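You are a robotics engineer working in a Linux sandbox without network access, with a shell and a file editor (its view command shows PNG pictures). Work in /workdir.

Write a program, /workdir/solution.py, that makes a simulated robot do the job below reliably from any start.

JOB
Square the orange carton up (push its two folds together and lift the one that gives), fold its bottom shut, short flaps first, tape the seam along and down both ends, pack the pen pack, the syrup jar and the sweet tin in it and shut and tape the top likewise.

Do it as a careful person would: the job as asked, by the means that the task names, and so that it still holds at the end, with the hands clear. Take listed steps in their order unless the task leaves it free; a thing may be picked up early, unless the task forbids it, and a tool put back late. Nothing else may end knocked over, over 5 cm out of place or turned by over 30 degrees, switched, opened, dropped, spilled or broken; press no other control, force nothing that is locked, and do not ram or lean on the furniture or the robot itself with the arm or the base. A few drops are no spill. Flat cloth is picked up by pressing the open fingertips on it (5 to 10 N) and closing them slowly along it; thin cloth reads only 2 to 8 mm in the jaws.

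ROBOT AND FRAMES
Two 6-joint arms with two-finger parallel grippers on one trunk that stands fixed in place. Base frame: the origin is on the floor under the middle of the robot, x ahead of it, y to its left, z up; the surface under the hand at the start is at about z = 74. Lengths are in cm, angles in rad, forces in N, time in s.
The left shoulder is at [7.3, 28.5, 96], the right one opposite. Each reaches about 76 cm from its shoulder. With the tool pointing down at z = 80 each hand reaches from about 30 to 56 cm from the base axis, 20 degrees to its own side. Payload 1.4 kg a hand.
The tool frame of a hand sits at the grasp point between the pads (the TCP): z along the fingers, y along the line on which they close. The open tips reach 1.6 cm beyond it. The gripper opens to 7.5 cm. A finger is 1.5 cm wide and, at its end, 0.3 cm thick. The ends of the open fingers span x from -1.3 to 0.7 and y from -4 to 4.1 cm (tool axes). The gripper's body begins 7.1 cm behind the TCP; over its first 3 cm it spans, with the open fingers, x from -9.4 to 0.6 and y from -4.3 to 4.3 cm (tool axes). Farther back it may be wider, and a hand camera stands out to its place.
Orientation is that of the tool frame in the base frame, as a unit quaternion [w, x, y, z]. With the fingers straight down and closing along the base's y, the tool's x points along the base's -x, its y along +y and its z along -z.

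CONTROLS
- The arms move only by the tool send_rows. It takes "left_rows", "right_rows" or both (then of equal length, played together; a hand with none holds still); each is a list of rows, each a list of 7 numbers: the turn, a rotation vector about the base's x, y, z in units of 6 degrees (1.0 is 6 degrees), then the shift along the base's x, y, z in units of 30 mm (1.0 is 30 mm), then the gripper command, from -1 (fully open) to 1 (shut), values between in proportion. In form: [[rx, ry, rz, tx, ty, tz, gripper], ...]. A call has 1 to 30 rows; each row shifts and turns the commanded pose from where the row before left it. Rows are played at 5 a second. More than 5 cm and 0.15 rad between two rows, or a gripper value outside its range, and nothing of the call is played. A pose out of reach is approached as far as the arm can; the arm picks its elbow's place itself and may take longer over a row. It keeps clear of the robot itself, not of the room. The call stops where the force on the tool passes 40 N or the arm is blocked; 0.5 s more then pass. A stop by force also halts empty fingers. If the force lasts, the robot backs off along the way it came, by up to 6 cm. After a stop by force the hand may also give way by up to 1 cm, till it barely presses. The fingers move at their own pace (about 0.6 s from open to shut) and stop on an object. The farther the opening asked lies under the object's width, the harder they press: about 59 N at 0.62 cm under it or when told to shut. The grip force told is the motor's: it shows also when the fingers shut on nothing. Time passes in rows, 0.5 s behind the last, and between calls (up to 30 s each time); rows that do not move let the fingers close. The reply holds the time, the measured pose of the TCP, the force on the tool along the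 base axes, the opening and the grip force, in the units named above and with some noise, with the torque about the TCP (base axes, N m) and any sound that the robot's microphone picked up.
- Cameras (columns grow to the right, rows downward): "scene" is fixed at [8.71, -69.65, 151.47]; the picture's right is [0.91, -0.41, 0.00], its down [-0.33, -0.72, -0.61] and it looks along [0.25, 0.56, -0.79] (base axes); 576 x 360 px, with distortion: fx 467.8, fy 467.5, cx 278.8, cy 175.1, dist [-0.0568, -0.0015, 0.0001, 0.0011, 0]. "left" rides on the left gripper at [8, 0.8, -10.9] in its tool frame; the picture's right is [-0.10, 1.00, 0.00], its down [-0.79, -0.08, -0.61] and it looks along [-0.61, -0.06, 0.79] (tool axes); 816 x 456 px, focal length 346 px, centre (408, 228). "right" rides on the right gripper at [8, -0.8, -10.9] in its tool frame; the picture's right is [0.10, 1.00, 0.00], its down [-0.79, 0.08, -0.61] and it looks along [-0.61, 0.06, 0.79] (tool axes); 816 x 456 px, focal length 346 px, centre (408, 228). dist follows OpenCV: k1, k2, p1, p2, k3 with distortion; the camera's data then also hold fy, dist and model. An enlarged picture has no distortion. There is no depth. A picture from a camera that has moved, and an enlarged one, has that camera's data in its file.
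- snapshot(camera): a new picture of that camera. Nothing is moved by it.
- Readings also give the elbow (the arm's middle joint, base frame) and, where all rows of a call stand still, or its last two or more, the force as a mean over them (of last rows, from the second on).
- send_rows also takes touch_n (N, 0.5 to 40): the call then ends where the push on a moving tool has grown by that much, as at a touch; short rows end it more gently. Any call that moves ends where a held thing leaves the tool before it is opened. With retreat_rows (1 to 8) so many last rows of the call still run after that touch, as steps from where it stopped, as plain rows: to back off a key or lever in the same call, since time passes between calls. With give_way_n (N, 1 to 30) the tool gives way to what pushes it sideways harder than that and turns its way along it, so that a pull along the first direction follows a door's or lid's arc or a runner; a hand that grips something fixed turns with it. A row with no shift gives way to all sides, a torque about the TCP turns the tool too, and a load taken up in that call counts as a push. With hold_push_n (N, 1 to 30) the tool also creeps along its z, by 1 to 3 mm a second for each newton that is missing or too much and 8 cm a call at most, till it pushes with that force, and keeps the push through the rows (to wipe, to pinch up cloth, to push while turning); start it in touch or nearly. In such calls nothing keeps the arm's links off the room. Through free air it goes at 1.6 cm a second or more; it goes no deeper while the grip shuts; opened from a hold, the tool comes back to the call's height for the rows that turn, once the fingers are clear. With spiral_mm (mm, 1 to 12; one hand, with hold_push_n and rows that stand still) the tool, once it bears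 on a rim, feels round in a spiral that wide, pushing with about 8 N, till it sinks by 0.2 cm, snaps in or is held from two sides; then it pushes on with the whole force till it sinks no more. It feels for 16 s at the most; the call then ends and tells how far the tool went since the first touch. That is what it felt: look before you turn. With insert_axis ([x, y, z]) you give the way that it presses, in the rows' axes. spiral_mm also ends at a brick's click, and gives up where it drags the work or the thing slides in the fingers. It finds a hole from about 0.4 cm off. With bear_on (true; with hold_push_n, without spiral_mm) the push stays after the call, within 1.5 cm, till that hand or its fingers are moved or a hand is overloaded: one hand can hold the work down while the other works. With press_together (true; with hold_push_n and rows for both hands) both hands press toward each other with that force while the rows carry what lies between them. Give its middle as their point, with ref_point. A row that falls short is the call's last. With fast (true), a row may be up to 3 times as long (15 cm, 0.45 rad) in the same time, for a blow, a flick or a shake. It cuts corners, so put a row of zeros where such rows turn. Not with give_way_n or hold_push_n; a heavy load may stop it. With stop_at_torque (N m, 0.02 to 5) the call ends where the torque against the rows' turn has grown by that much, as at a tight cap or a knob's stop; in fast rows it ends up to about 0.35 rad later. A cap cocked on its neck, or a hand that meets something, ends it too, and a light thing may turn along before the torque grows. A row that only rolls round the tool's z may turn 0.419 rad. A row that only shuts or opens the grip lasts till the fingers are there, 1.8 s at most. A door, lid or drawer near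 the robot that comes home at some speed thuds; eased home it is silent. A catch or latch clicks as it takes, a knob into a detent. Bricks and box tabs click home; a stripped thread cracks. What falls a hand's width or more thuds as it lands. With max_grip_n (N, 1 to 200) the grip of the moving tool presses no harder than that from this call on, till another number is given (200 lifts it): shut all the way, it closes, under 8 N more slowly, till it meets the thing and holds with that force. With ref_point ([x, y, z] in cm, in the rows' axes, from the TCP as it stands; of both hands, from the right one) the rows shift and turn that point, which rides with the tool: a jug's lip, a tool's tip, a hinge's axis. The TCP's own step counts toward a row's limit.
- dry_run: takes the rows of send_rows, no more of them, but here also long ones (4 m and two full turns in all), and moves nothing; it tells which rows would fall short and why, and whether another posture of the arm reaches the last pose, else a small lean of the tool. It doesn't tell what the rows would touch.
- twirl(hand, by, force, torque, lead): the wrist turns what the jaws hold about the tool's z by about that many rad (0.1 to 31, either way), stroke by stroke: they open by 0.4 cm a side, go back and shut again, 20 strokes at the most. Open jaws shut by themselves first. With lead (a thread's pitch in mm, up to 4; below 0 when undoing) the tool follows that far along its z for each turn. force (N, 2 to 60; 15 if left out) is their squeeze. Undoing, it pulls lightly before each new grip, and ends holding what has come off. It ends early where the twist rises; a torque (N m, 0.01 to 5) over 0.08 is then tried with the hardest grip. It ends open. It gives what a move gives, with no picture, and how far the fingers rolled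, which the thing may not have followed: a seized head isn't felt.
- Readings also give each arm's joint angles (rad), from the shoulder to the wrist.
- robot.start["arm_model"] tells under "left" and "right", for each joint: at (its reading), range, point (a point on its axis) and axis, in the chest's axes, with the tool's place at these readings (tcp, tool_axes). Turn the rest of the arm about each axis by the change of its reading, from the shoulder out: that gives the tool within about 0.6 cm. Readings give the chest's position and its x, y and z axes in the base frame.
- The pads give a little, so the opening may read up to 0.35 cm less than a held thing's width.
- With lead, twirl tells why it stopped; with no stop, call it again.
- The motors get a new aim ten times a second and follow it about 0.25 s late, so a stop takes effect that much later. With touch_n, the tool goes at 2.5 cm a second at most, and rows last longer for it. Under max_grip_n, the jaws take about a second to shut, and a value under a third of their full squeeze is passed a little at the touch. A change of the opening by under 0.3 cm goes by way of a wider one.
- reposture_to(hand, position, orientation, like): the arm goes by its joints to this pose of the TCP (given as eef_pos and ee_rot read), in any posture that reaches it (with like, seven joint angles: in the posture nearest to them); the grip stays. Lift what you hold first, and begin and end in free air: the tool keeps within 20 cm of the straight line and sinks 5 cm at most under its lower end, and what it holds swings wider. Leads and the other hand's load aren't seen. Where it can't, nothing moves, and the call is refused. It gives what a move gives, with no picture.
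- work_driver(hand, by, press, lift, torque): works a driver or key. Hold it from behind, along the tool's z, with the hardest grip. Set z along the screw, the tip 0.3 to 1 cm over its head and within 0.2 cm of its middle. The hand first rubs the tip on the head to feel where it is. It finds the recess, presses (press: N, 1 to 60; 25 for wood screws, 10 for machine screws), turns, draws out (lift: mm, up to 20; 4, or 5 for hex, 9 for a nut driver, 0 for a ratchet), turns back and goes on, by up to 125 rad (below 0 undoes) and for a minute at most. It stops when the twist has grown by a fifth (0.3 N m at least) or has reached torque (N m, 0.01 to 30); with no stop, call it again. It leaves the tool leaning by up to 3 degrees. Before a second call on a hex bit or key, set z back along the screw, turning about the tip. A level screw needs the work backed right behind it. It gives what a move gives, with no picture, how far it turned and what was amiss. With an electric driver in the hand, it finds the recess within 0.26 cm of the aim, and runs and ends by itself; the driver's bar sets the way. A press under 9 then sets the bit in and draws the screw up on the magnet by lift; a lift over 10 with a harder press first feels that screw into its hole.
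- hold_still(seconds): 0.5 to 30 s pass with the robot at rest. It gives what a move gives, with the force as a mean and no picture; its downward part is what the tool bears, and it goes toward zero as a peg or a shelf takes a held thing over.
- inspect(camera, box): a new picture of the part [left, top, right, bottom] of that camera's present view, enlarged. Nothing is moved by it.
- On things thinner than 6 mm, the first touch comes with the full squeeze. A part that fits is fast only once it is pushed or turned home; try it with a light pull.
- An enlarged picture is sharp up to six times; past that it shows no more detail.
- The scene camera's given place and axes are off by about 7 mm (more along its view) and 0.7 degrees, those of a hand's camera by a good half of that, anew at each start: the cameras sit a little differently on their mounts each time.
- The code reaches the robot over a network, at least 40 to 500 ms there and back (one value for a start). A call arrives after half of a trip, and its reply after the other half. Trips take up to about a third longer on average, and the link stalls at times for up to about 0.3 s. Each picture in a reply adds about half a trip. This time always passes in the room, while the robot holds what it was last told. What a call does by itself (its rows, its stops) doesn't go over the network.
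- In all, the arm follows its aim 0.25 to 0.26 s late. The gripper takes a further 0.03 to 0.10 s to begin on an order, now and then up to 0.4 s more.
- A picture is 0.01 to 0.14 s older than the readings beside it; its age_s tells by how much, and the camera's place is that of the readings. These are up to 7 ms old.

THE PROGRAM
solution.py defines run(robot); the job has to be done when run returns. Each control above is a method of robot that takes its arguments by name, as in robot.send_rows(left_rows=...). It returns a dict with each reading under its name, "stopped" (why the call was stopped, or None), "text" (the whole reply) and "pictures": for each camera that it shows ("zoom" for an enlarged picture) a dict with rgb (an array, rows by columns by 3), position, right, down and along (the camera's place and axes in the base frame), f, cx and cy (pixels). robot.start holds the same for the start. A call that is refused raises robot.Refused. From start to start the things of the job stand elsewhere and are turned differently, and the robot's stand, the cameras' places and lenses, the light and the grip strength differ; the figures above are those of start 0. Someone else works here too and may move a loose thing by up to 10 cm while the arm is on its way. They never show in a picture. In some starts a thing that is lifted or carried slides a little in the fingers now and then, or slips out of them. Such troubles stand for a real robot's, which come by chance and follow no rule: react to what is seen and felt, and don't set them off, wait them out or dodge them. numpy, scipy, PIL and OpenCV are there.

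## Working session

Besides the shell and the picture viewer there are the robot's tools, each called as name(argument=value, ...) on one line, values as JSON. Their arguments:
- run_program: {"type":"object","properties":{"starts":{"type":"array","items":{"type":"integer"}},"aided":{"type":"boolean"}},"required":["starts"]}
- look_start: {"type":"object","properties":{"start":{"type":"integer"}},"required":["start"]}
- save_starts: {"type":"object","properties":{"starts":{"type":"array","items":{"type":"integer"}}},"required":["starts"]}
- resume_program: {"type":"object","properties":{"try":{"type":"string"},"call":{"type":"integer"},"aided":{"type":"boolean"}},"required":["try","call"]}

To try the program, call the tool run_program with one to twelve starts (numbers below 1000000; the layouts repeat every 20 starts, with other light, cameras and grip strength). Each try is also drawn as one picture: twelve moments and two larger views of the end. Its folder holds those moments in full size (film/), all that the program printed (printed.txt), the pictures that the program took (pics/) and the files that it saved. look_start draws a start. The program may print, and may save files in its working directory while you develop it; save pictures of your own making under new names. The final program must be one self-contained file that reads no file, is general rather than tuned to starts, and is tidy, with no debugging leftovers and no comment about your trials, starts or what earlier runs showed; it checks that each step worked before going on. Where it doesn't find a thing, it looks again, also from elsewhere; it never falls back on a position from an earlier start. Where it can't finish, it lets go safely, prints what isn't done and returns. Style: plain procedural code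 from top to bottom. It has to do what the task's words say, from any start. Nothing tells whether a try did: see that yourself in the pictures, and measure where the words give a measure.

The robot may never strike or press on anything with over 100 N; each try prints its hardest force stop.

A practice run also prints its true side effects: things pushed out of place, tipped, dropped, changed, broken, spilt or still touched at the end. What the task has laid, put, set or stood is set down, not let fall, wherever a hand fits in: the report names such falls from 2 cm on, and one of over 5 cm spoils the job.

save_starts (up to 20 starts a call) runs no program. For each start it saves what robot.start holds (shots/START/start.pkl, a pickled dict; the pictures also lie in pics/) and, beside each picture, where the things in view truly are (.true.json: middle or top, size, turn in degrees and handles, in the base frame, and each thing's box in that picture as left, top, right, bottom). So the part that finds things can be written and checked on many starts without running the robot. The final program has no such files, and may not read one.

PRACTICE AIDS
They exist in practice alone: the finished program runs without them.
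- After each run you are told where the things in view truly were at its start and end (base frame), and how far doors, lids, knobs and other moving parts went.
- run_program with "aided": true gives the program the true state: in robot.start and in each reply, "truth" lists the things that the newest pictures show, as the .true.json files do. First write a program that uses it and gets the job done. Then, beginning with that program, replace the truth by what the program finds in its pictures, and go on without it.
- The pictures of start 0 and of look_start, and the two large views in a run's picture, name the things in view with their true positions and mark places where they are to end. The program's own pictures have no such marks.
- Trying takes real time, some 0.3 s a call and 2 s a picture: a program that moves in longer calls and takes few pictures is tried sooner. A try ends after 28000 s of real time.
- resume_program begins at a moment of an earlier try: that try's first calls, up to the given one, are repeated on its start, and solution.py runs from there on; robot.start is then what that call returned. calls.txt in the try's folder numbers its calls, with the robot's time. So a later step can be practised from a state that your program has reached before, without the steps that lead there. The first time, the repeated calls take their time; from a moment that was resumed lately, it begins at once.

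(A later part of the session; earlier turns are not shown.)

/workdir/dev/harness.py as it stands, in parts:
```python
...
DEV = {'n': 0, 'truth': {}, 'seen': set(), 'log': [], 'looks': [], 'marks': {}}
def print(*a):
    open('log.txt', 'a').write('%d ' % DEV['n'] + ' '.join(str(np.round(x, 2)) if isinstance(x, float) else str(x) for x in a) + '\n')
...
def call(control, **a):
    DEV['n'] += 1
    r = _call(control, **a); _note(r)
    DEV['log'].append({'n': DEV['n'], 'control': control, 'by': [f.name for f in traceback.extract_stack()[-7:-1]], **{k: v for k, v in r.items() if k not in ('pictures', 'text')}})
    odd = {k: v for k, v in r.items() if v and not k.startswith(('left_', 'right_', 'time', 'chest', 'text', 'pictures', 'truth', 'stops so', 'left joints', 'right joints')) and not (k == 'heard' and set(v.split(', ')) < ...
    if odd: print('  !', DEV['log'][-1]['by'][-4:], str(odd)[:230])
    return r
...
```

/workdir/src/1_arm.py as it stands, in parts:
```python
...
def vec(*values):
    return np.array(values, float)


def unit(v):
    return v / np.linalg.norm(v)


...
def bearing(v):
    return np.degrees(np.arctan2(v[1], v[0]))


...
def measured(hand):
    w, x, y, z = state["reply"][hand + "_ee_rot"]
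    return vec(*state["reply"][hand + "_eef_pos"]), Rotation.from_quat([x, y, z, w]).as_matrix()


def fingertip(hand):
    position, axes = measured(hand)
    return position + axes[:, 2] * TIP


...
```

```bash
cd /workdir && cat dev/truth.py dev/harness.py dev/exp_full.py dev/ed.py mk lg sheet dev/calls.py dev/mock.py; ls runs | tail -40; df -h . | tail -1
```

```text
def begin(robot):
    state.update(robot=robot, reply=robot.start, heard="", skew=0, adrift=set(), load={hand: np.zeros((0, 4)) for hand in HANDS})
    state["pose"] = {hand: measured(hand) for hand in HANDS}
    state["gap"] = dict.fromkeys(HANDS, OPEN)
    state["scene"] = {key: value for key, value in robot.start["pictures"]["scene"].items() if key != "rgb"}
def _thing(name):
    t = DEV['truth'][name]; c = vec(*t['centre'][:2], 0)
    things[name] = (c + turn(Z, t['yaw']) @ vec(-5.5, -2, 0), t['yaw']) if name == GUN else (c, t['yaw'] if name == 'pen pack' else 0)
def _keep(kind, pic, **kw):
    DEV['looks'].append(dict(kind=kind, n=DEV['n'], pic={**pic, 'rgb': cv2.imencode('.png', pic['rgb'])[1]}, carton=dict(carton), things=dict(things), truth=dict(DEV['truth']), seen=set(DEV['seen']), pose={h: measured(h) for h in HANDS}, gap={h: opening(h) for h in HANDS}, **kw))
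def look_closely(hand, name):
    _keep('close', call('snapshot', camera=hand)['pictures'][hand], hand=hand, name=name)
    if name in DEV['seen']: _thing(name)
    return name in DEV['seen']
def keep_view(hand, kind):
    _keep(kind, call('snapshot', camera=hand)['pictures'][hand], hand=hand); return DEV['seen']
def find(*names):
    settle(SURVEY); seen = set()
    for h in HANDS:
        if any((n == GUN) == (h == 'right') for n in names): seen |= keep_view(h, 'survey')
    for n in names:
        if n not in seen: raise Trouble('not found ' + n)
        _thing(n); print(n, things[n][0][:2], things[n][1])
def locate_carton(*postures):
    settle(SURVEY if carton['posture'] == 'flat' else WATCH)
    DEV['fresh'] = keep_view('left', 'carton') | keep_view('right', 'carton')
    if 'flat' in postures: carton['posture'] = 'flat' if DEV['truth']['back wall']['now'] > 170 else 'tube'
    carton.update(truth_carton()); DEV['looks'][-1]['true'] = dict(carton); print(show(carton))
def rest(): settle(WATCH)

# ================================================================ development harness
import time, base64, pickle, builtins, traceback
np.set_printoptions(precision=1, suppress=True, linewidth=200)
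DEV = {'n': 0, 'truth': {}, 'seen': set(), 'log': [], 'looks': [], 'marks': {}}
def print(*a):
    open('log.txt', 'a').write('%d ' % DEV['n'] + ' '.join(str(np.round(x, 2)) if isinstance(x, float) else str(x) for x in a) + '\n')
def _note(r):
    if r.get('truth'):
        DEV['seen'] = set()
        for t in r['truth']:
            n = t['name'].replace('orange carton ', '').replace('red ', ''); DEV['truth'][n] = t; DEV['seen'].add(n)
_call = call
def call(control, **a):
    DEV['n'] += 1
    r = _call(control, **a); _note(r)
    DEV['log'].append({'n': DEV['n'], 'control': control, 'by': [f.name for f in traceback.extract_stack()[-7:-1]], **{k: v for k, v in r.items() if k not in ('pictures', 'text')}})
    odd = {k: v for k, v in r.items() if v and not k.startswith(('left_', 'right_', 'time', 'chest', 'text', 'pictures', 'truth', 'stops so', 'left joints', 'right joints')) and not (k == 'heard' and set(v.split(', ')) <= {'rip'})}
    if odd: print('  !', DEV['log'][-1]['by'][-4:], str(odd)[:230])
    return r
def truth_carton():
    T = DEV['truth']; p = carton['posture']; a = vec(*T['orange carton']['centre']); yaw = T['orange carton']['yaw']; out = {}
    P = lambda n: vec(*T[n]['centre'])
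    if p == 'flat':
        return {'centre': (a + heading(yaw) * 7.5) * (1, 1, 0), 'seam': wrap(yaw + 90), **({'wall': T['left wall']['now'], 'tilt': T['orange carton'].get('tilt', 0), 'base': str(P('right wall'))} if DEV.get('film') else {})}
    c = (a + P('back wall')) / 2 if {'orange carton', 'back wall'} <= DEV['fresh'] else (P('left wall') + P('right wall')) / 2
    if p in ('tube', 'on end'):
        seam = wrap(yaw + 90, 180)
        if p == 'on end': c = c - heading(seam) * 3.5
    else:
        seam = wrap(yaw, 180); k = ' bottom flap' if p == 'inverted' else ' top flap'
        out = {w: T[n + k]['now'] for w, n in zip(('left', 'right', 'far', 'near'), ('front', 'back') + (('left', 'right') if p == 'inverted' else ('right', 'left')))}
    return {'centre': c * (1, 1, 0), 'seam': seam, 'shear': T['back wall']['now'] - 90, **out}
def show(c): return f"{c.get('posture', '')[:3]} {c['centre'][:2]} " + ' '.join(f"{k[:2]}{round(float(c[k]))}" for k in ('seam', 'shear', 'wall', 'tilt', *WALLS) if k in c and round(float(c[k])))
def mark(name):
    DEV['marks'][name] = pickle.dumps({'state': {k: v for k, v in state.items() if k not in ('robot', 'reply')}, 'carton': carton, 'things': things, 'n': DEV['n'], 'truth': DEV['truth'],
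        'reply': {k: v for k, v in state['reply'].items() if k.startswith(('left_', 'right_'))}})
    print('==', name, '%ds' % state['reply'].get('time_s', 0), time.strftime('%T'))
def run(robot):
    try:
        if RESUME:
            d = pickle.loads(base64.b64decode(RESUME)); state.update(d['state'], robot=robot, reply=d['reply']); carton.update(d['carton']); things.update(d['things']); DEV.update(n=d['n'], truth=d['truth'])
        else:
            _note(robot.start); begin(robot)
        experiment()
    except Exception as e:
        print('EXC', repr(e), [f'{f.name}:{f.lineno}' for f in traceback.extract_tb(e.__traceback__)][1:])
    finally:
        pickle.dump({k: DEV[k] for k in ('log', 'looks', 'marks')}, open('log.pkl', 'wb'))
_move = move
def peek(tag='', size=42, cam=None):
    c = state['scene']; p = carton['centre'] + Z * 88; q = np.array([c['right'], c['down'], c['along']]) @ (p - c['position']); u, v = q[:2] / q[2] * c['f'] + [c['cx'], c['cy']]; w = min(180, size * c['f'] / q[2] / 2)
    u = np.clip(u, w * 1.6, 576 - w * 1.6); v = np.clip(v, w, 360 - w)
    call('inspect', camera='scene', box=[int(u - w * 1.6), int(v - w), int(u + w * 1.6), int(v + w)]); DEV['fresh'] = DEV['seen']
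    print(tag, show(truth_carton()), *[f"{h[0]} {(fingertip(h) - spot(0, 0, RIM.get(carton['posture'], 74))) @ turn(Z, carton['seam'])} F{vec(*state['reply'][h + '_ft_force']) @ turn(Z, carton['seam'])}" for h in HANDS])
    if cam: call('snapshot', camera=cam)
def move(*steps, gaps=None, **k):
    if not DEV.get('film') or traceback.extract_stack()[-2].name == 'travel': return _move(*steps, gaps=gaps, **k)
    for i, s in enumerate(steps):
        _move(s, gaps={h: np.broadcast_to(g, len(steps))[i] for h, g in (gaps or {}).items()}, **k); peek(cam=DEV.get('cam'))
def steps(a=0, b=99):
    for k, (what, f) in list(enumerate(STAGES))[a:b + 1]:
        mark(str(k)); f()
    mark('end')
def s_survey():
    carton['posture']='flat'
    find(*GOODS, GUN); locate_carton(); state['home']=things[GUN]
    print({n:(p[:2],round(y)) for n,(p,y) in things.items()})
def s_park():
    for _ in range(5):
        if goods_parked(): break
        park_next_good(); print({n:(p[:2],round(y)) for n,(p,y) in things.items()})
    find(*GOODS); print({n:(p[:2],round(y)) for n,(p,y) in things.items()})
def s_flat():
    locate_carton()
    for _ in range(3):
        if flat_in_place(): break
        place_flat(); locate_carton()
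def s_square(): square_up(); locate_carton()
def s_upend(): carry('inverted'); locate_carton()
def replace():
    if not in_place(): carry(carton['posture']); locate_carton()
def s_short(): replace(); fold_flap('far'); fold_flap('near'); locate_carton()
def s_crease(): crease('far'); locate_carton(); crease('near'); locate_carton()
def s_long(): fold_flap('left'); fold_flap('right'); locate_carton(); replace()
def s_gun(): shift('right',GUN,GUN_STAND)
def s_tape(): tape(); locate_carton()
def s_turn(): carry('on end'); locate_carton(); carry('upright'); locate_carton()
def s_pack():
    for n in ('pen pack','syrup jar','sweet tin'): pack(n)
    locate_carton()
def s_home(): shift('right',GUN,state['home']); rest()
STEPS=[('survey',s_survey),('park',s_park),('flat',s_flat),('square',s_square),('upend',s_upend),('short',s_short),('crease',s_crease),('long',s_long),('gun',s_gun),('tape',s_tape),('turn',s_turn),('pack',s_pack),('short2',s_short),('crease2',s_crease),('long2',s_long),('tape2',s_tape),('home',s_home)]
def steps(a='survey',b='home'):
    n=[k for k,_ in STEPS]
    for k,f in STEPS[n.index(a):n.index(b)+1]:
        mark(k); f()
    mark('end')
class F:
    def __init__(s,p): s.p='/workdir/'+p; s.s=open(s.p).read()
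    def rep(s,a,b):
        assert s.s.count(a)==1,(s.s.count(a),a); s.s=s.s.replace(a,b); s.w()
    def cut(s,a,b,new):
        i=s.s.index(a);j=s.s.index(b,i) if b else len(s.s);s.s=s.s[:i]+new+s.s[j:]; s.w()
    def w(s): open(s.p,'w').write(s.s)
arm,see,job,truth,harness=F('src/1_arm.py'),F('src/2_see.py'),F('src/3_job.py'),F('dev/truth.py'),F('dev/harness.py')
#!/usr/bin/env python3
# mk [rundir mark]: experiment() from stdin -> solution.py
import sys,glob,pickle,base64,ast,os
res=''
if len(sys.argv)>2:
    m=pickle.load(open(glob.glob('/workdir/runs/%s*/log.pkl'%sys.argv[1])[0],'rb'))['marks'][sys.argv[2]]
    res=base64.b64encode(m).decode();print('resume at call',pickle.loads(m)['n'])
fs=sorted(glob.glob('/workdir/src/*.py'))+['/workdir/dev/harness.py']+(['/workdir/dev/truth.py'] if os.environ.get('TRUTH','1')=='1' else [])
s=''.join(open(f).read() for f in fs)+'\nRESUME=%r\n'%res+sys.stdin.read()
ast.parse(s);open('/workdir/solution.py','w').write(s)
#!/bin/bash
cd /workdir; n=${1:-$(ls runs | sort -n | tail -1 | cut -d_ -f1)}
for d in runs/${n}*; do echo "#### $d"; cat $d/log.txt | grep -Ev "${2:-^$}" | sed "s/'move', //g; s/, 'play'//; s/'//g; s/  */ /g; s/\[ /[/g" | tr '\n' '|' | sed 's/|\([0-9]* ==\)/\n\1/g'; echo; tail -n 4 $d/printed.txt; done; date
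#!/usr/bin/env python3
import sys,glob,os
from PIL import Image,ImageDraw
# sheet [run-prefix|-] [cols] [from] [to] [scale] [filter] ; filter 'film' = film frames
a=sys.argv[1:]+[None]*6
d=sorted(glob.glob('/workdir/runs/*'))
d=d[-1] if a[0] in(None,'-') else [x for x in d if os.path.basename(x).startswith(a[0])][0]
cols=int(a[1] or 3);fs=sorted(glob.glob(d+'/film/*')) if a[5]=='film' else [f for f in sorted(glob.glob(d+'/pics/*.png')) if not os.path.basename(f).startswith('000') and (a[5] or '') in os.path.basename(f)]
fs=fs[int(a[2] or 0):int(a[3] or 999)];sc=float(a[4] or 1);w,h=int(576*sc),int((360 if a[5] in('film','zoom','scene') else 322)*sc)
W=Image.new('RGB',(w*cols,h*((len(fs)+cols-1)//cols)))
for k,f in enumerate(fs):
    i=Image.open(f).convert('RGB');i=i.resize((w,int(i.height*w/i.width)),Image.LANCZOS);ImageDraw.Draw(i).text((3,3),os.path.basename(f)[:-4],fill=(0,255,255));W.paste(i,(k%cols*w,k//cols*h))
W.save('/workdir/v/a.png');print(d,len(fs))
import sys,pickle,glob,numpy as np
from scipy.spatial.transform import Rotation
np.set_printoptions(precision=1,suppress=True,linewidth=220)
# calls.py run from to
d=pickle.load(open(sorted(glob.glob('/workdir/runs/%s*/log.pkl'%sys.argv[1]))[0],'rb'))
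for r in d['log']:
    if int(sys.argv[2])<=r['n']<=int(sys.argv[3]) and r['control']=='send_rows':
        o=[]
        for h in ('left','right'):
            w,x,y,z=r[h+'_ee_rot'];R=Rotation.from_quat([x,y,z,w]).as_matrix()
            o.append(f"{h[0]} tip{np.array(r[h+'_eef_pos'])+R[:,2]*1.6} F{np.array(r[h+'_ft_force'])} g{r[h+'_finger_gap']}")
        print(r['n'],[b for b in r['by'] if b not in('play','move','call','<lambda>')][-2:],r['time_s'],*o)
import sys,time,os;sys.path.insert(0,'/workdir');os.chdir('/tmp')
import solution as S
from solution import *
import builtins;print=builtins.print;S.print=lambda*a:None
M={}
def play(paths,**o):
    for i in range(max(map(len,paths.values()))):
        for h,p in paths.items(): state['pose'][h],state['gap'][h]=p[i]
        B={h:arm_balls(h,joints_for(h,state['pose'][h])) for h in HANDS}
        for h in paths:
            c=clearances(B[h],B[HANDS[h=='left']]);tr='travel' in [f.name for f in traceback.extract_stack()]
            v=np.r_[leeway(h,state['pose'][h])*10,c[0]+4,c[1],(state['pose'][h][0]+state['pose'][h][1]@vec(-4.6,0,-17.4))[0],c[3],c[4] if tr else 99,c[5]+1]
            M[h]=np.minimum(M.get(h,99),v)
        M['rows']=M.get('rows',0)+1
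S.play=play;S.measured=lambda h:state['pose'][h];S.call=lambda*a,**k:None;S.look_closely=lambda*a:True
class Soft(Exception):
    pass
state.update(heard='',skew=0,adrift=set(),load={h:np.zeros((0,4)) for h in HANDS},gap=dict.fromkeys(HANDS,OPEN))
state['reply']=dict(left_gripper_force=0,right_gripper_force=0);state['rest']=WATCH;S.locate_carton=lambda*a:None;carton['shear']=0;S.keep_view=lambda*a:None;state['pose']=dict(state['rest'])
def t(name,f,*a):
    M.clear();t0=time.time()
    try: f(*a);rest()
    except Trouble as e: print('  TROUBLE',e,[f'{f.name}:{f.lineno}' for f in traceback.extract_tb(e.__traceback__)][1:]);state['pose']=dict(state['rest']);state['load']={h:np.zeros((0,4)) for h in HANDS}
    print('%-12s'%name,'%.1fs'%(time.time()-t0),M.get('rows'),*[f'{h[0]}{M[h]}' for h in HANDS if h in M])
if __name__=='__main__':
    print('leeway*10 table plate wristx leaflet carton(travel) other')
    t('survey',settle,SURVEY)
    for x in(33,39):
        carton.update(posture='flat',centre=vec(x,-10,0),seam=0)
        S.fingertip=lambda h:vec(x,-10.5+18.5*SIDE[h],74.3);t('square',square_up)
        S.fingertip=lambda h:heading(carton['seam']+90)*8*SIDE[h];t('upend',carry,'inverted')
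    for p in('inverted','upright'):
        S.fingertip=lambda h:heading(carton['seam']+90)*8*SIDE[h]
        if p=='upright':
            t('turn',carry,'on end');t('turn',carry,'upright')
            things.update({'pen pack':(vec(42,20,0),0),'syrup jar':(vec(30,20,0),0),'sweet tin':(vec(55,18,0),0)})
            for n in PACKING: S.opening=lambda h:GOODS[n][1];print(parking_merit(n,*things[n]));t(n,pack,n)
        t('carry',carry,p)
        for w in WALLS: t('fold '+w,fold_flap,w)
        for w in('far','near'): S.opening=lambda h:1.3;t('crease '+w,crease,w)
        S.opening=lambda h:2.2;things[GUN]=(vec(40,-60,0),0);t('gun',shift,'right',GUN,GUN_STAND)
        S.fingertip=lambda h:Z*RIM[p];t('tape',tape)
029_start18
030_start18
031_start18
032_start18
033_start18
034_start18
035_start18
036_start18
037_start18
038_start18
039_start18
040_start18
041_start18
042_start18
043_start18
044_start18
045_start12
045_start18
045_start3
045_start7
046_start18
047_start18
048_start18
049_start18
051_start18
052_start18
053_start18
054_start18
055_start15
056_start0
056_start13
056_start4
056_start5
057_start4
058_start0
058_start13
058_start19
058_start4
058_start5
058_start6
/dev/vda        252G  2.3G   79G   3% /
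```

```bash
cd /workdir && for s in 4 5 19; do ./lg 058_start$s | cut -c1-1500; done
```

```text
#### runs/058_start4
0 == 0 0s 03:35:30|3 pen pack [37.7 11.9] -137.0|3 syrup jar [63.6 18.1] 0|3 sweet tin [55. 23.4] 0|3 tape gun [42.1 -57. ] 24.0
3 == 1 2s 03:35:37|8 grip pen pack 4.47|18 grip syrup jar 4.62
23 == 2 44s 03:36:28|26 fla [38.3 -16.8] se-5|32 fla [37.8 -10.8] |48 tub [37.3 -4.2] se-1 sh5
48 == 3 104s 03:37:51|50 clamp 14.87|56 inv [40.2 0.9] se-19 sh12
56 == 4 127s 03:38:20|58 clamp 12.05|58 Trying again to stand the carton at the work place: the hands did not close on the carton.|65 inv [42.8 -0.4] se-27 sh25|67 clamp 11.01|67 Trying again to stand the carton at the work place: the hands did not close on the carton.|74 inv [44.5 -3.2] se-37 sh23|74 Trying again to stand the carton at the work place: the left hand cannot reach that far.|79 inv [44.5 -3.2] se-37 sh23|79 Trying again to stand the carton at the work place: the left hand cannot reach that far.|84 inv [44.5 -3.2] se-37 sh23|84 Trying again to fold the far flap: it did not work in several tries.|89 inv [44.5 -3.2] se-37 sh23|89 Trying again to stand the carton at the work place: the left hand cannot reach that far.|94 inv [44.5 -3.2] se-37 sh23|94 Trying again to stand the carton at the work place: the left hand cannot reach that far.|99 inv [44.5 -3.2] se-37 sh23|99 Trying again to stand the carton at the work place: the left hand cannot reach that far.|104 inv [44.5 -3.2] se-37 sh23|104 Trying again to stand the carton at the work place: the left hand cannot reach that far.|109 inv [44.5 -3.2] se-37 sh23|109 Trying again to fold the far flap: it did not work in several tries.|114 inv [44.5 -3.2] se-37 sh23|114 Trying again to stand the carton at the work place: the left hand cannot reach that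 far.|119 inv [44.5 -3.2] se-37 sh23|119 Trying again to stand the carton at the work place: the left hand cannot reach that far.|124 inv [44.5 -3.2] se-37 sh23|124 Trying 
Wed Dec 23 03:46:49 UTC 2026
#### runs/058_start5
0 == 0 0s 03:35:31|3 pen pack [61.1 6.4] -178.0|3 syrup jar [50.7 20.3] 0|3 sweet tin [47.5 2.7] 0|3 tape gun [42. -56.3] -21.0
3 == 1 2s 03:35:37|8 grip pen pack 4.48|18 grip sweet tin 5.06
23 == 2 47s 03:36:34|26 fla [50.1 -21.1] se9|32 fla [39.5 -11. ] |40 Trying again to square the carton up: the fold slipped off the fingertips.|47 fla [39.4 -9.6] |63 tub [38.5 -4.7] se3 sh11
63 == 3 146s 03:38:37|65 clamp 15.07|71 inv [37. 0.9] se-3 sh-2 ne1
71 == 4 171s 03:39:17|73 clamp 15.22|78 inv [40.7 0.5] se-31 ne1 ri1|84 inv [44.8 -3. ] se-16 sh4 fa-2 ne1 ri1|87 pinched 0.9 5.7|89 Trying again to fold the far flap: the fingers did not pinch the far flap.|94 inv [45.2 -3.2] se-13 sh7 ne1 ri-2|96 clamp 12.82|96 Trying again to stand the carton at the work place: the hands did not close on the carton.|103 inv [45.5 -0.9] se-6 sh24 ne1 ri1|105 clamp 12.74|105 Trying again to stand the carton at the work place: the hands did not close on the carton.|112 inv [45.1 2.2] se-7 sh23 ne1 ri1|114 clamp 11.1|114 Trying again to stand the carton at the work place: the hands did not close on the carton.|121 inv [45.4 2. ] se-6 sh25 ne1 le1 ri1|123 clamp 11.19|123 Trying again to stand the carton at the work place: the hands did not close on the carton.|130 inv [45.4 5.8] se-7 sh24 ne1 le1 ri1|130 Trying again to fold the far flap: it did not work in several tries.|135 inv [45.4 5.8] se-7 sh24 ne1 le1 ri1|137 clamp 11.71|137 Trying again to stand the carton at the work place: the hands did not close on the carton.|144 inv [45.6 9.1] se-14 sh23 ne1 le1 ri1|146 clamp 10.86|146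 Trying again to stand the carton at the work place: the hands did not close on the carton.|153 inv [45.9 8.6] se-12 sh25 ne1 le1 ri1|155 clamp 10.84|155 Trying again to stand the carton at the work place: the hands did not close on the carton.|162 inv [46. 7.7] se-10 sh25 ne1 le1 ri1|164 clamp 10.91|164 Trying again to stand the carton at the work place: the hands di
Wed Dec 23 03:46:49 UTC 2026
#### runs/058_start19
0 == 0 0s 03:35:57|3 pen pack [52.9 9.7] 44.0|3 syrup jar [43.1 -7.9] 0|3 sweet tin [33.7 2.4] 0|3 tape gun [35.3 -70.3] 15.0
3 == 1 2s 03:36:01|8 grip pen pack 4.46|19 grip syrup jar 4.69|29 grip sweet tin 5.07
34 == 2 61s 03:37:14|37 fla [36.1 -31.6] se20|44 fla [35.4 -11.2] se1|60 tub [34.5 -6.4] se2 sh4
60 == 3 125s 03:38:38|62 clamp 15.74|68 inv [35. 2.5] se-9 sh-6 ri1
68 == 4 147s 03:39:07|70 clamp 15.96|75 inv [37.2 2.5] se-19 sh-8 ri1|77 clamp 15.89|82 inv [37.5 2.4] se-20 sh-7 ri1|84 clamp 15.89|89 inv [37.2 2.5] se-19 sh-8 ri1|91 clamp 15.98|96 inv [37. 2.5] se-18 sh-8 ri1|96 Trying again to fold the far flap: it did not work in several tries.|101 inv [37. 2.5] se-18 sh-8 ri1|103 clamp 16.0|108 inv [37. 2.5] se-18 sh-8 ri1|110 clamp 16.02|115 inv [36.7 2.7] se-16 sh-8 ri1|117 clamp 16.02|122 inv [36.2 2.6] se-14 sh-8 ri1|124 clamp 15.99|129 inv [36.5 2.6] se-15 sh-9 ri1|129 Trying again to fold the far flap: it did not work in several tries.|134 inv [36.5 2.6] se-15 sh-9 ri1|136 clamp 16.02|141 inv [36.3 2.7] se-15 sh-8 ri1|143 clamp 13.68|143 Trying again to stand the carton at the work place: the hands did not close on the carton.|150 inv [32. 3.3] se3 sh-5 ri1|152 clamp 14.47|157 inv [36.5 2.8] se-16 sh-8 ri1|159 clamp 16.12|164 inv [36.4 2.7] se-16 sh-8 ri1|164 Trying again to fold the far flap: it did not work in several tries.|169 inv [36.4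 2.7] se-16 sh-8 ri1|171 clamp 16.03|176 inv [36.5 2.7] se-16 sh-9 ri1|178 clamp 13.72|178 Trying again to stand the carton at the work place: the hands did not close on the carton.|185 inv [31.9 3.6] se3 sh-5 ri1|187 clamp 15.97|192 inv [36. 2.8] se-14 sh-8 ri1|194 clamp 13.72|194 Trying again to stand the carton at the work place: the hands did not close on the carton.|201 inv [31.9 3.5] se5 sh-6 ri1|201 Trying again to fold the far flap: it did not work in several tries.|206 inv [31.9 3.5] s
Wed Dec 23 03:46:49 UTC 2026
```

```bash
cd /workdir && python3 - <<'E'
import json
t=json.load(open('shots/4/pics/000_scene.true.json')) if False else None
import glob
f=glob.glob('shots/4/**/*scene*.true.json',recursive=True)[0]
t=json.load(open(f))
for x in (t if isinstance(t,list) else t.get('things',t)): print(x)
E
```

```text
{'name': 'orange carton', 'centre': [39.0, -9.3, 74.2], 'size': [21.0, 11.1, 0.4], 'yaw': -95.0, 'tilt': 0, 'foot_top_z': [74.0, 74.3]}
{'name': 'pen pack', 'centre': [37.7, 11.9, 75.1], 'size': [13.0, 4.5, 2.2], 'yaw': -137.0, 'tilt': 0, 'foot_top_z': [74.0, 76.2], 'box': [218, 83, 267, 132]}
{'name': 'orange carton inside', 'top': [34.1, -8.8, 81.8], 'size': [19.8, 13.8], 'yaw': -95.0}
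{'name': 'syrup jar', 'centre': [63.6, 18.1, 75.9], 'size': [4.8, 4.8, 3.8], 'yaw': -62.0, 'tilt': 0, 'foot_top_z': [74.0, 77.8], 'box': [333, 53, 353, 77]}
{'name': 'sweet tin', 'centre': [55.0, 23.4, 75.4], 'size': [5.2, 5.2, 2.8], 'yaw': 67.0, 'tilt': 0, 'foot_top_z': [74.0, 76.8], 'box': [292, 47, 313, 69]}
{'name': 'orange carton left bottom flap', 'centre': [30.3, -5.5, 74.8], 'handles': [[27.1, -7.6, 74.9]], 'moves': 'turns', 'axis': [-0.08, -1.0, 0.03], 'pivot': [34.1, -5.8, 74.8], 'now': 0.0, 'shut_open': [90.0, 0.0], 'box': [205, 146, 250, 209]}
{'name': 'orange carton front bottom flap', 'centre': [29.7, -8.5, 74.2], 'handles': [[27.0, -4.8, 74.2]], 'moves': 'turns', 'axis': [0.08, 1.0, 0.0], 'pivot': [33.5, -8.8, 74.2], 'now': 0.0, 'shut_open': [90.0, 0.0], 'box': [203, 152, 248, 210]}
{'name': 'orange carton left wall', 'centre': [39.3, -6.2, 74.8], 'moves': 'turns', 'axis': [-1.0, 0.08, 0.0], 'pivot': [38.6, -13.7, 74.9], 'now': 2.0, 'shut_open': [90.0, 0.0], 'box': [239, 138, 303, 203]}
{'name': 'orange carton back bottom flap', 'centre': [28.4, -23.4, 75.1], 'handles': [[25.2, -26.5, 75.1]], 'moves': 'turns', 'axis': [-0.08, -1.0, 0.0], 'pivot': [32.2, -23.7, 75.1], 'now': 0.0, 'shut_open': [90.0, 0.0], 'box': [209, 205, 265, 314]}
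{'name': 'orange carton right bottom flap', 'centre': [28.6, -26.4, 74.4], 'handles': [[25.8, -23.8, 74.4]], 'moves': 'turns', 'axis': [0.08, 1.0, -0.03], 'pivot': [32.4, -26.8, 74.4], 'now': -0.0, 'shut_open': [90.0, 0.0], 'box': [224, 307, 265, 315]}
{'name': 'orange carton back wall', 'centre': [37.8, -24.2, 75.1], 'moves': 'turns', 'axis': [-1.0, 0.08, 0.0], 'pivot': [36.9, -34.7, 74.9], 'now': 178.0, 'shut_open': [90.0, 0.0], 'box': [248, 195, 330, 308]}
{'name': 'orange carton left top flap', 'centre': [48.2, -7.0, 74.8], 'handles': [[51.2, -7.3, 74.8]], 'moves': 'turns', 'axis': [0.08, 1.0, -0.03], 'pivot': [44.4, -6.7, 74.8], 'now': 0.0, 'shut_open': [90.0, 0.0], 'box': [288, 134, 339, 195]}
{'name': 'orange carton right wall', 'centre': [37.5, -27.2, 74.4], 'moves': 'turns', 'axis': [-1.0, 0.08, 0.0], 'pivot': [38.1, -19.7, 74.3], 'now': 2.0, 'shut_open': [90.0, 0.0], 'box': [269, 298, 327, 309]}
{'name': 'orange carton front top flap', 'centre': [48.4, -10.0, 74.2], 'handles': [[51.3, -10.3, 74.2]], 'moves': 'turns', 'axis': [-0.08, -1.0, 0.0], 'pivot': [44.6, -9.7, 74.2], 'now': 0.0, 'shut_open': [90.0, 0.0], 'box': [304, 136, 341, 196]}
{'name': 'orange carton back top flap', 'centre': [47.1, -25.0, 75.1], 'handles': [[50.1, -25.2, 75.1]], 'moves': 'turns', 'axis': [0.08, 1.0, 0.0], 'pivot': [43.3, -24.7, 75.1], 'now': 0.0, 'shut_open': [90.0, 0.0], 'box': [305, 191, 371, 295]}
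{'name': 'orange carton right top flap', 'centre': [46.5, -27.9, 74.4], 'handles': [[49.4, -28.2, 74.4]], 'moves': 'turns', 'axis': [-0.08, -1.0, 0.03], 'pivot': [42.7, -27.6, 74.4], 'now': -0.0, 'shut_open': [90.0, 0.0], 'box': [329, 289, 368, 296]}
```

```bash
cd /workdir && python3 dev/calls.py 058_start19 60 82; python3 - <<'E'
import pickle,cv2,numpy as np
d=pickle.load(open('runs/058_start19/log.pkl','rb'))
L=[l for l in d['looks'] if l['kind']=='carton']
ims=[]
for l in L:
    if l['n'] in (67,68,74,75,81,82):
        ims.append(cv2.resize(cv2.imdecode(l['pic']['rgb'],1)[::-1,::-1,::-1],None,fx=.7,fy=.7))
        print(l['n'],{k:l['truth'][k]['centre'] for k in ('pen pack','syrup jar','sweet tin')})
cv2.imwrite('v/a.png',np.vstack([np.hstack(ims[i:i+2]) for i in range(0,len(ims)-1,2)]))
E
```

```text
61 ['carry', 'travel'] 129.1 l tip[34.3  5.5 85.1] F[ 0.  -0.1  0.7] g0.0 r tip[ 35.4 -18.5  84.5] F[ 1.7 -1.6  0.6] g6.48
62 ['attempt', 'carry'] 131.5 l tip[34.2  1.4 85. ] F[-0.5 10.2  0.1] g0.0 r tip[ 34.9 -14.3  84.5] F[ -1.  -10.3   2.9] g6.5
63 ['attempt', 'carry'] 138.2 l tip[41.2  6.4 90.2] F[-3.1  2.3 -1.1] g0.0 r tip[37.  -6.1 89.9] F[ 0.5 -2.7  0.1] g6.48
64 ['attempt', 'carry'] 139.3 l tip[41.5  6.  89.7] F[-0.8  1.2  0.4] g0.0 r tip[37.2 -5.5 89. ] F[ 1.8 -1.7  0.4] g6.48
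65 ['attempt', 'carry'] 142.7 l tip[45.1 11.7 87.3] F[ 1.6 -0.8 -0.4] g0.0 r tip[34.3 -9.6 86.5] F[ 0.6  0.8 -1.3] g6.48
66 ['settle', 'travel'] 147.4 l tip[ 23.   11.7 103.4] F[-0.4  2.5 -2.8] g7.5 r tip[ 29.3 -15.9 103.1] F[-0.2 -0.5 -1.4] g7.49
69 ['carry', 'travel'] 152.0 l tip[36.2 14.5 87.5] F[0.3 1.5 3.7] g0.0 r tip[34.2 -9.6 86.9] F[-0.4  1.5  0.9] g6.48
70 ['attempt', 'carry'] 154.3 l tip[35.8 10.4 87.3] F[ 0.9 10.1  1.1] g0.0 r tip[34.2 -5.5 86.7] F[ -0.5 -10.8   2.4] g6.48
71 ['attempt', 'carry'] 156.9 l tip[41.7  6.8 89.4] F[-4.3  3.  -2.5] g0.0 r tip[37.4 -4.8 90.1] F[-1.  -2.8 -0.3] g6.48
72 ['attempt', 'carry'] 160.5 l tip[45.3 11.6 87.2] F[-4.9 -0.6 -1.1] g0.0 r tip[34.9 -9.7 86.7] F[0.  2.2 1.2] g6.48
73 ['settle', 'travel'] 165.1 l tip[ 22.9  11.7 103.2] F[ 1.2  0.1 -0.5] g7.5 r tip[ 29.3 -16.  103.3] F[-1.9 -1.5 -2.8] g7.49
76 ['carry', 'travel'] 169.9 l tip[40.  14.1 87.3] F[1.2 0.9 1.1] g0.0 r tip[34.3 -9.1 87. ] F[0.5 0.8 1.1] g6.48
77 ['attempt', 'carry'] 172.4 l tip[39.3 10.2 87.2] F[4.3 9.7 1.6] g0.0 r tip[35.2 -5.2 86.7] F[ -5.  -10.8   0.8] g6.48
78 ['attempt', 'carry'] 174.3 l tip[41.7  6.6 89.4] F[-7.4  2.9 -0.1] g0.0 r tip[37.3 -4.8 90. ] F[-0.6 -2.2 -0.1] g6.48
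79 ['attempt', 'carry'] 177.9 l tip[45.2 11.6 87.3] F[-4.1 -0.2  0.6] g0.0 r tip[34.9 -9.7 86.8] F[ 1.9  2.3 -2.1] g6.48
80 ['settle', 'travel'] 182.5 l tip[ 22.7  11.5 103.3] F[-0.2  2.4 -4. ] g7.5 r tip[ 29.4 -15.8 103.4] F[-2.6 -1.8 -2.2] g7.49
67 {'pen pack': [41.8, 20.4, 75.1], 'syrup jar': [29.6, 20.3, 75.9], 'sweet tin': [58.3, 20.7, 75.4]}
68 {'pen pack': [41.8, 20.4, 75.1], 'syrup jar': [29.6, 20.3, 75.9], 'sweet tin': [58.3, 20.7, 75.4]}
74 {'pen pack': [41.8, 20.4, 75.1], 'syrup jar': [29.6, 20.3, 75.9], 'sweet tin': [58.3, 20.7, 75.4]}
75 {'pen pack': [41.8, 20.4, 75.1], 'syrup jar': [29.6, 20.3, 75.9], 'sweet tin': [58.3, 20.7, 75.4]}
81 {'pen pack': [41.8, 20.4, 75.1], 'syrup jar': [29.6, 20.3, 75.9], 'sweet tin': [58.3, 20.7, 75.4]}
82 {'pen pack': [41.8, 20.4, 75.1], 'syrup jar': [29.6, 20.3, 75.9], 'sweet tin': [58.3, 20.7, 75.4]}
```

View /workdir/v/a.png

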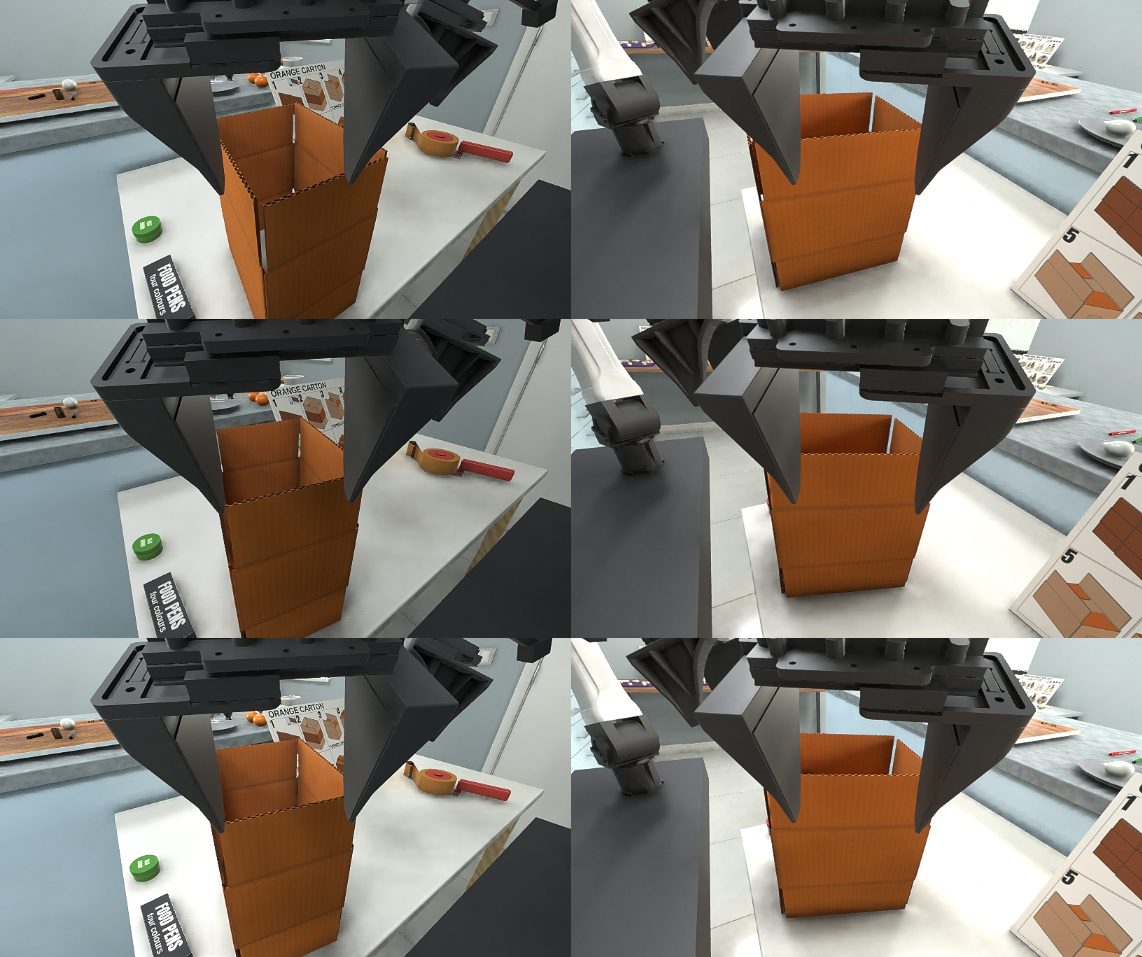

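```bash
cd /workdir && python3 dev/calls.py 058_start5 64 82; echo; python3 dev/calls.py 058_start4 49 58; ./lg 057 | cut -c1-2500
```

```text
64 ['carry', 'travel'] 152.1 l tip[37.6  7.5 84.9] F[-4.2  2.2  0.1] g0.0 r tip[ 39.5 -16.8  84.8] F[1.1 0.2 0.3] g6.5
65 ['attempt', 'carry'] 154.8 l tip[37.4  2.5 85.4] F[-3.8  7.9  0.4] g0.0 r tip[ 39.4 -12.4  85. ] F[ 4.5 -7.1 -2.7] g6.5
66 ['attempt', 'carry'] 161.8 l tip[41.1  6.1 90.6] F[-4.7  1.9 -1.3] g0.0 r tip[37.5 -6.1 90.1] F[ 0.2 -3.   1. ] g6.5
67 ['attempt', 'carry'] 163.1 l tip[41.2  6.2 89.8] F[-1.8  2.7 -0.2] g0.0 r tip[37.3 -5.5 89. ] F[ 6.4 -3.  -1.6] g6.5
68 ['attempt', 'carry'] 166.9 l tip[45.  11.6 87.4] F[-4.2 -1.5 -0.9] g0.0 r tip[34.1 -9.7 86.7] F[ 4.5  0.  -3. ] g6.5
69 ['settle', 'travel'] 171.9 l tip[ 22.7  11.7 103.4] F[-1.3  3.5 -4.4] g7.49 r tip[ 29.3 -15.9 103.4] F[-0.2 -0.8 -1. ] g7.49
72 ['carry', 'travel'] 178.4 l tip[37.3 12.9 87.6] F[2.7 1.3 0.5] g0.0 r tip[ 36.6 -11.2  87.1] F[0.3 0.2 2.5] g6.5
73 ['attempt', 'carry'] 180.9 l tip[37.3  8.4 87.8] F[ 0.6  8.5 -0.5] g0.0 r tip[36.4 -6.8 87. ] F[-3.6 -6.5 -0.5] g6.5
74 ['attempt', 'carry'] 183.9 l tip[43.1  7.7 89.1] F[ 3.7  4.2 -1.2] g0.0 r tip[36.1 -5.9 88.3] F[-0.7 -4.4 -0.6] g6.5
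75 ['attempt', 'carry'] 187.8 l tip[45.  11.6 87.3] F[-4.5 -0.4 -0.6] g0.0 r tip[34.6 -9.8 86.9] F[ 2.4  2.7 -1.3] g6.5
76 ['settle', 'travel'] 192.9 l tip[ 22.8  11.7 103.4] F[-1.9  2.4 -4.9] g7.46 r tip[ 29.2 -16.1 103.3] F[-0.7 -0.7 -0.9] g7.49
79 ['fold_flap', 'travel'] 196.9 l tip[28.1  7.9 91. ] F[ 1.7 -4.4  1.2] g0.0 r tip[53.8 -4.9 99.3] F[-1.7 -0.5  0.5] g0.0
80 ['shut_flap', 'fold_flap'] 202.5 l tip[31.4  6.  91.3] F[ 1.2 -0.2  0.9] g0.0 r tip[43.6 -1.3 90.3] F[3.1 1.4 7.3] g0.0
81 ['shut_flap', 'fold_flap'] 205.4 l tip[28.2  7.6 91.1] F[ 3.4 -2.   0.7] g0.0 r tip[ 52.5  -4.4 100.8] F[-7.8 -1.5 -3.3] g0.0
82 ['settle', 'travel'] 208.1 l tip[ 22.7  11.5 103.5] F[ 0.1  2.8 -5.3] g7.49 r tip[ 29.5 -15.9 103.7] F[2.4 1.5 2.5] g7.49

49 ['carry', 'travel'] 109.5 l tip[37.6  7.8 85. ] F[-1.5  0.4  2.1] g0.0 r tip[ 37.7 -16.3  84.8] F[-0.1  1.6  1.3] g6.47
50 ['attempt', 'carry'] 112.0 l tip[37.9  3.1 85.2] F[-1.   8.6 -0.2] g0.0 r tip[ 37.3 -11.8  85. ] F[-1.1 -7.8  3.3] g6.49
51 ['attempt', 'carry'] 118.6 l tip[42.5  7.4 89.7] F[-2.   4.4 -1.2] g0.0 r tip[36.4 -6.  90.2] F[-5.9 -3.8  1.6] g6.49
52 ['attempt', 'carry'] 119.6 l tip[42.9  7.6 88.6] F[-2.4  6.  -4.2] g0.0 r tip[36.6 -5.6 89.1] F[-4.8 -4.8  3. ] g6.49
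53 ['attempt', 'carry'] 123.0 l tip[45.3 11.6 87.1] F[-0.8 -1.2 -0.5] g0.0 r tip[34.2 -9.8 86.6] F[ 1.4  1.3 -1.1] g6.47
54 ['settle', 'travel'] 127.6 l tip[ 22.8  11.7 103.2] F[-0.7  1.4 -3.8] g7.48 r tip[ 29.5 -16.1 103.3] F[-0.2 -0.2 -2. ] g7.48
57 ['carry', 'travel'] 132.6 l tip[45.4 11.6 87.2] F[-2.7  0.8  1.4] g0.0 r tip[34.9 -9.9 87. ] F[1.  0.7 0.5] g6.47
58 ['attempt', 'carry'] 135.1 l tip[42.5  6.  87.5] F[ 2.7  2.9 -1. ] g0.0 r tip[37.2 -4.8 88.7] F[-3.8 -2.2  0.3] g6.49
#### runs/057_start4
54 wall 95.6 yaw -86.0 84 front [36.1 2.8 84.8] l-front [-0.3 0.3 0. ] r-back [0.2 -0.7 -0.3] [array([-0.4, 0.9, 0.6]), array([1.3, -0.9, -1.3])] [0.3 0.2 0. ]|56 wall 96.3 yaw -87.0 84 front [36.4 2.8 84.9] l-front [-0.3 -0.4 0.6] r-back [0.1 -0.2 -0. ] [array([1.4, 3.3, 0.9]), array([-0.6, -3.1, -0.4])] [-2.5 -0. -2.6]|58 wall 96.6 yaw -109.0 84 front [36.4 2.8 86. ] l-front [-0.3 -0.4 0.6] r-back [0.1 0. -0. ] [array([-0.5, 3.2, -2.9]), array([-2.3, -1.8, -4.4])] [-2.6 1.3 -2.4]|60 wall 96.6 yaw -149.0 83 front [37.1 3.4 87.7] l-front [-0.3 -0.3 0.7] r-back [0.1 -0. 0. ] [array([2. , 2.1, -2.6]), array([0.3, -3. , -2.9])] [-2.2 1.3 -2.1]|62 wall 96.6 yaw -165.0 83 front [37.6 4.1 89.3] l-front [-0.2 -0.4 0.6] r-back [0.1 0. 0. ] [array([-3.6, 3.9, -3.9]), array([-6.5, -4.9, -1.6])] [-2.2 1.9 -2. ]|64 wall 96.8 yaw -179.0 85 front [38.4 4.5 90.5] l-front [-0.2 -0.3 0.9] r-back [0.3 0. 0.6] [array([-5.7, 3.9, -2.4]), array([-6.6, -5.2, -0.7])] [-2.2 1.5 -1.6]|66 wall 96.8 yaw 179.0 85 front [39. 5.1 91.2] l-front [-0.2 -0.3 0.9] r-back [0.5 -0. 0.7] [array([-5.3, 2.9, -2.9]), array([0.3, -3.3, -0.1])] [-2.2 1.5 -1.4]|68 wall 97.0 yaw 176.0 84 front [39.5 5.6 91.5] l-front [-0.1 -0.3 1. ] r-back [0.6 0. 0.5] [array([-5.7, 3.3, -2.5]), array([-3.7, -2.4, -0.3])] [-1.8 1.3 -0.9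]|70 wall 97.7 yaw 174.0 83 front [40.2 6. 91.2] l-front [-0.1 -0.2 1.1] r-back [0.7 -0. 0.4] [array([-6.7, 3.7, -3.6]), array([-5.1, -2. , 0. ])] [-1.8 1.7 -1.1]|72 wall 98.3 yaw 171.0 84 front [40.6 6.5 90.9] l-front [-0.1 -0.3 1.1] r-back [0.8 -0.1 0.3] [array([-8.4, 4.5, -2.7]), array([3.3, -4.2, -0.4])] [-1.7 1.7 -0.9]|74 wall 98.3 yaw 168.0 84 front [41.2 7. 90.1] l-front [0.1 -0.3 1.1] r-back [0.8 -0.1 0.1] [array([-7.6, 2.2, -0.9]), array([0.2, -3.8, 1.3])] [-1.5 1.4 -0.8]|76 wall 98.3 yaw 166.0 85 front [41.6 7.5 89.1] l-front [0.2 -0.4 0.9] r-back [0.9 -0. -0.1] [array([-6.4, 3.5, -1.5]), array([0.8, -3.9, 2.2])] [-1.2 1.1 -0.7]|78 wall 99.3 yaw 162.0 88 front [42.8 7.7 88.5] l-front [-0.3 -0.3 0.4] r-back [0.8 -0. -0.2] [array([-0.7, 3.4, 1.6]), array([-0.5, -4.6, 2.6])] [-0. 0.6 -0.2]|80 wall 100.1 yaw 163.0 88 front [43.1 7.6 87.1] l-front [-0.4 -0.3 0.5] r-back [0.4 0.1 -0.2] [array([5.6, 4.6, 2.1]), array([-2.9, -4.4, 1.6])] [0.5 1.3 0.1]|82 wall 100.3 yaw 162.0 90 front [43.2 7.6 87.1] l-front [-0.1 0.2 -0.3] r-back [0.2 -0.2 -0.3] [array([-7.2, 0.3, -1.1]), array([2.1, -1.5, 1.1])] [0.7 -0.7 0.2]|84 wall 100.3 yaw 162.0 90 front [43.2 7.6 87.1] l-front [1.8 4. 0.1] r-b
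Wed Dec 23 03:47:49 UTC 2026
```

```bash
cd /workdir && cat > dev/e_up.py <<'E'
def peek(tag='', **k):
    call('snapshot', camera='scene'); T=DEV['truth']; P=lambda n: vec(*T[n]['centre'])
    ax=vec(*T['back wall']['axis']); s=unit(P('left wall')-P('right wall')); n=unit(np.cross(ax,s)); n*=np.sign(n[1]); B=np.array([s,ax,n])
    L,R=fingertip('left'),fingertip('right')-measured('right')[1][:,0]*0.5; d=unit(L-R)
    c=(P('orange carton')+P('back wall'))/2; low=c[2]-74-abs(s[2])*10.85-abs(ax[2])*13.1-abs(n[2])*7.8
    print('sh%d'%(T['back wall']['now']-90),'n%d/%d'%(bearing(n),np.degrees(n[2])),'cone',np.degrees(B[:2]@d).round(),'l',B@(L-P('orange carton')),'r',B@(R-P('back wall')),'ry%d'%np.degrees(measured('right')[1][:,1]@n),'low%.1f'%low)
E
(cat dev/e_up.py; echo "
def experiment():
    DEV['film']=1; carry('inverted')") | ./mk 058_start19 3
```

```text
resume at call 60
```

resume_program(try="058_start19", call=60, aided=true)

```text
start 19: the program ran to its end; ended at 158 s after 36 calls; force stops 0; side effects: none; picture: runs/059_start19/film.png
truly, at the start (base frame, cm): pen pack middle [52.9, 9.7, 75.1], turned 44.0 degrees; orange carton inside top [28.9, -26.3, 81.8], turned -70.0 degrees; syrup jar middle [43.1, -7.9, 75.9], turned -151.0 degrees; sweet tin middle [33.7, 2.4, 75.4], turned -41.0 degrees; orange carton back bottom flap middle [29.7, -41.9, 75.1], turned to 0.0 degrees (shut 90.0, open 0.0); orange carton back wall middle [38.6, -38.7, 75.1], turned to 178.0 degrees (shut 90.0, open 0.0); orange carton front bottom flap middle [24.7, -27.8, 74.2], turned to 0.0 degrees (shut 90.0, open 0.0); orange carton left bottom flap middle [24.1, -24.8, 74.8], turned to 0.0 degrees (shut 90.0, open 0.0); orange carton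 left wall middle [32.5, -21.8, 74.8], turned to 2.0 degrees (shut 90.0, open 0.0); orange carton back top flap middle [47.4, -35.6, 75.1], turned to 0.0 degrees (shut 90.0, open 0.0); orange carton front top flap middle [42.4, -21.4, 74.2], turned to 0.0 degrees (shut 90.0, open 0.0); orange carton left top flap middle [41.0, -18.7, 74.8], turned to 0.0 degrees (shut 90.0, open 0.0); red tape gun middle [40.1, -66.9, 76.9], turned 15.0 degrees; leaflet middle [71.0, -39.1, 87.3], turned -83.0 degrees
truly, at the end (base frame, cm): orange carton middle [35.4, 9.9, 87.1], turned 172.0 degrees; pen pack middle [41.8, 20.4, 75.1], turned -178.0 degrees; orange carton inside top [34.4, 2.3, 92.1], turned 172.0 degrees; syrup jar middle [29.6, 20.3, 75.9], turned -128.0 degrees; sweet tin middle [58.3, 20.7, 75.4], turned -6.0 degrees; orange carton right bottom flap middle [24.7, 3.7, 96.1], turned to 0.2 degrees (shut 90.0, open 0.0); orange carton back bottom flap middle [35.1, -5.3, 96.5], turned to 1.4 degrees (shut 90.0, open 0.0); orange carton front bottom flap middle [35.4, 9.9, 96.5], turned to 0.1 degrees (shut 90.0, open 0.0); orange carton right wall middle [24.7, 3.6, 87.1], turned to 96.4 degrees (shut 90.0, open 0.0); orange carton back wall middle [35.1, -5.4, 87.1], turned to 83.6 degrees (shut 90.0, open 0.0); orange carton left bottom flap middle [45.8, 0.9, 96.1], turned to 0.0 degrees (shut 90.0, open 0.0); orange carton right top flap middle [24.7, 3.7, 78.2], turned to 0.8 degrees (shut 90.0, open 0.0); orange carton back top flap middle [35.1, -5.4, 77.8], turned to 0.1 degrees (shut 90.0, open 0.0); orange carton left wall middle [45.9, 0.9, 87.1], turned to 96.4 degrees (shut 90.0, open 0.0); orange carton front top flap middle [35.4, 9.9, 77.8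], turned to 1.0 degrees (shut 90.0, open 0.0); orange carton left top flap middle [45.8, 0.9, 78.2], turned to 0.0 degrees (shut 90.0, open 0.0)
truly, parts that move: orange carton back bottom flap turns from 90 (shut) to 0 (open) degrees: 0 at the start, 0 to 1.6 on the way, 1.4 at the end; orange carton back wall turns from 90 (shut) to 0 (open) degrees: 178 at the start, 45 to 178 on the way, 83.6 at the end; orange carton front bottom flap turns from 90 (shut) to 0 (open) degrees: 0 at the start, 0 to 0.1 on the way, 0.1 at the end; orange carton left bottom flap turns from 90 (shut) to 0 (open) degrees: 0 at the start, 0 to 0 on the way, 0 at the end; orange carton left wall turns from 90 (shut) to 0 (open) degrees: 2 at the start, 2 to 135 on the way, 96.4 at the end; orange carton back top flap turns from 90 (shut) to 0 (open) degrees: 0 at the start, 0 to 0.1 on the way, 0.1 at the end; orange carton front top flap turns from 90 (shut) to 0 (open) degrees: 0 at the start, 0 to 1 on the way, 1 at the end; orange carton left top flap turns from 90 (shut) to 0 (open) degrees: 0 at the start, 0 to 0 on the way, 0 at the end
```

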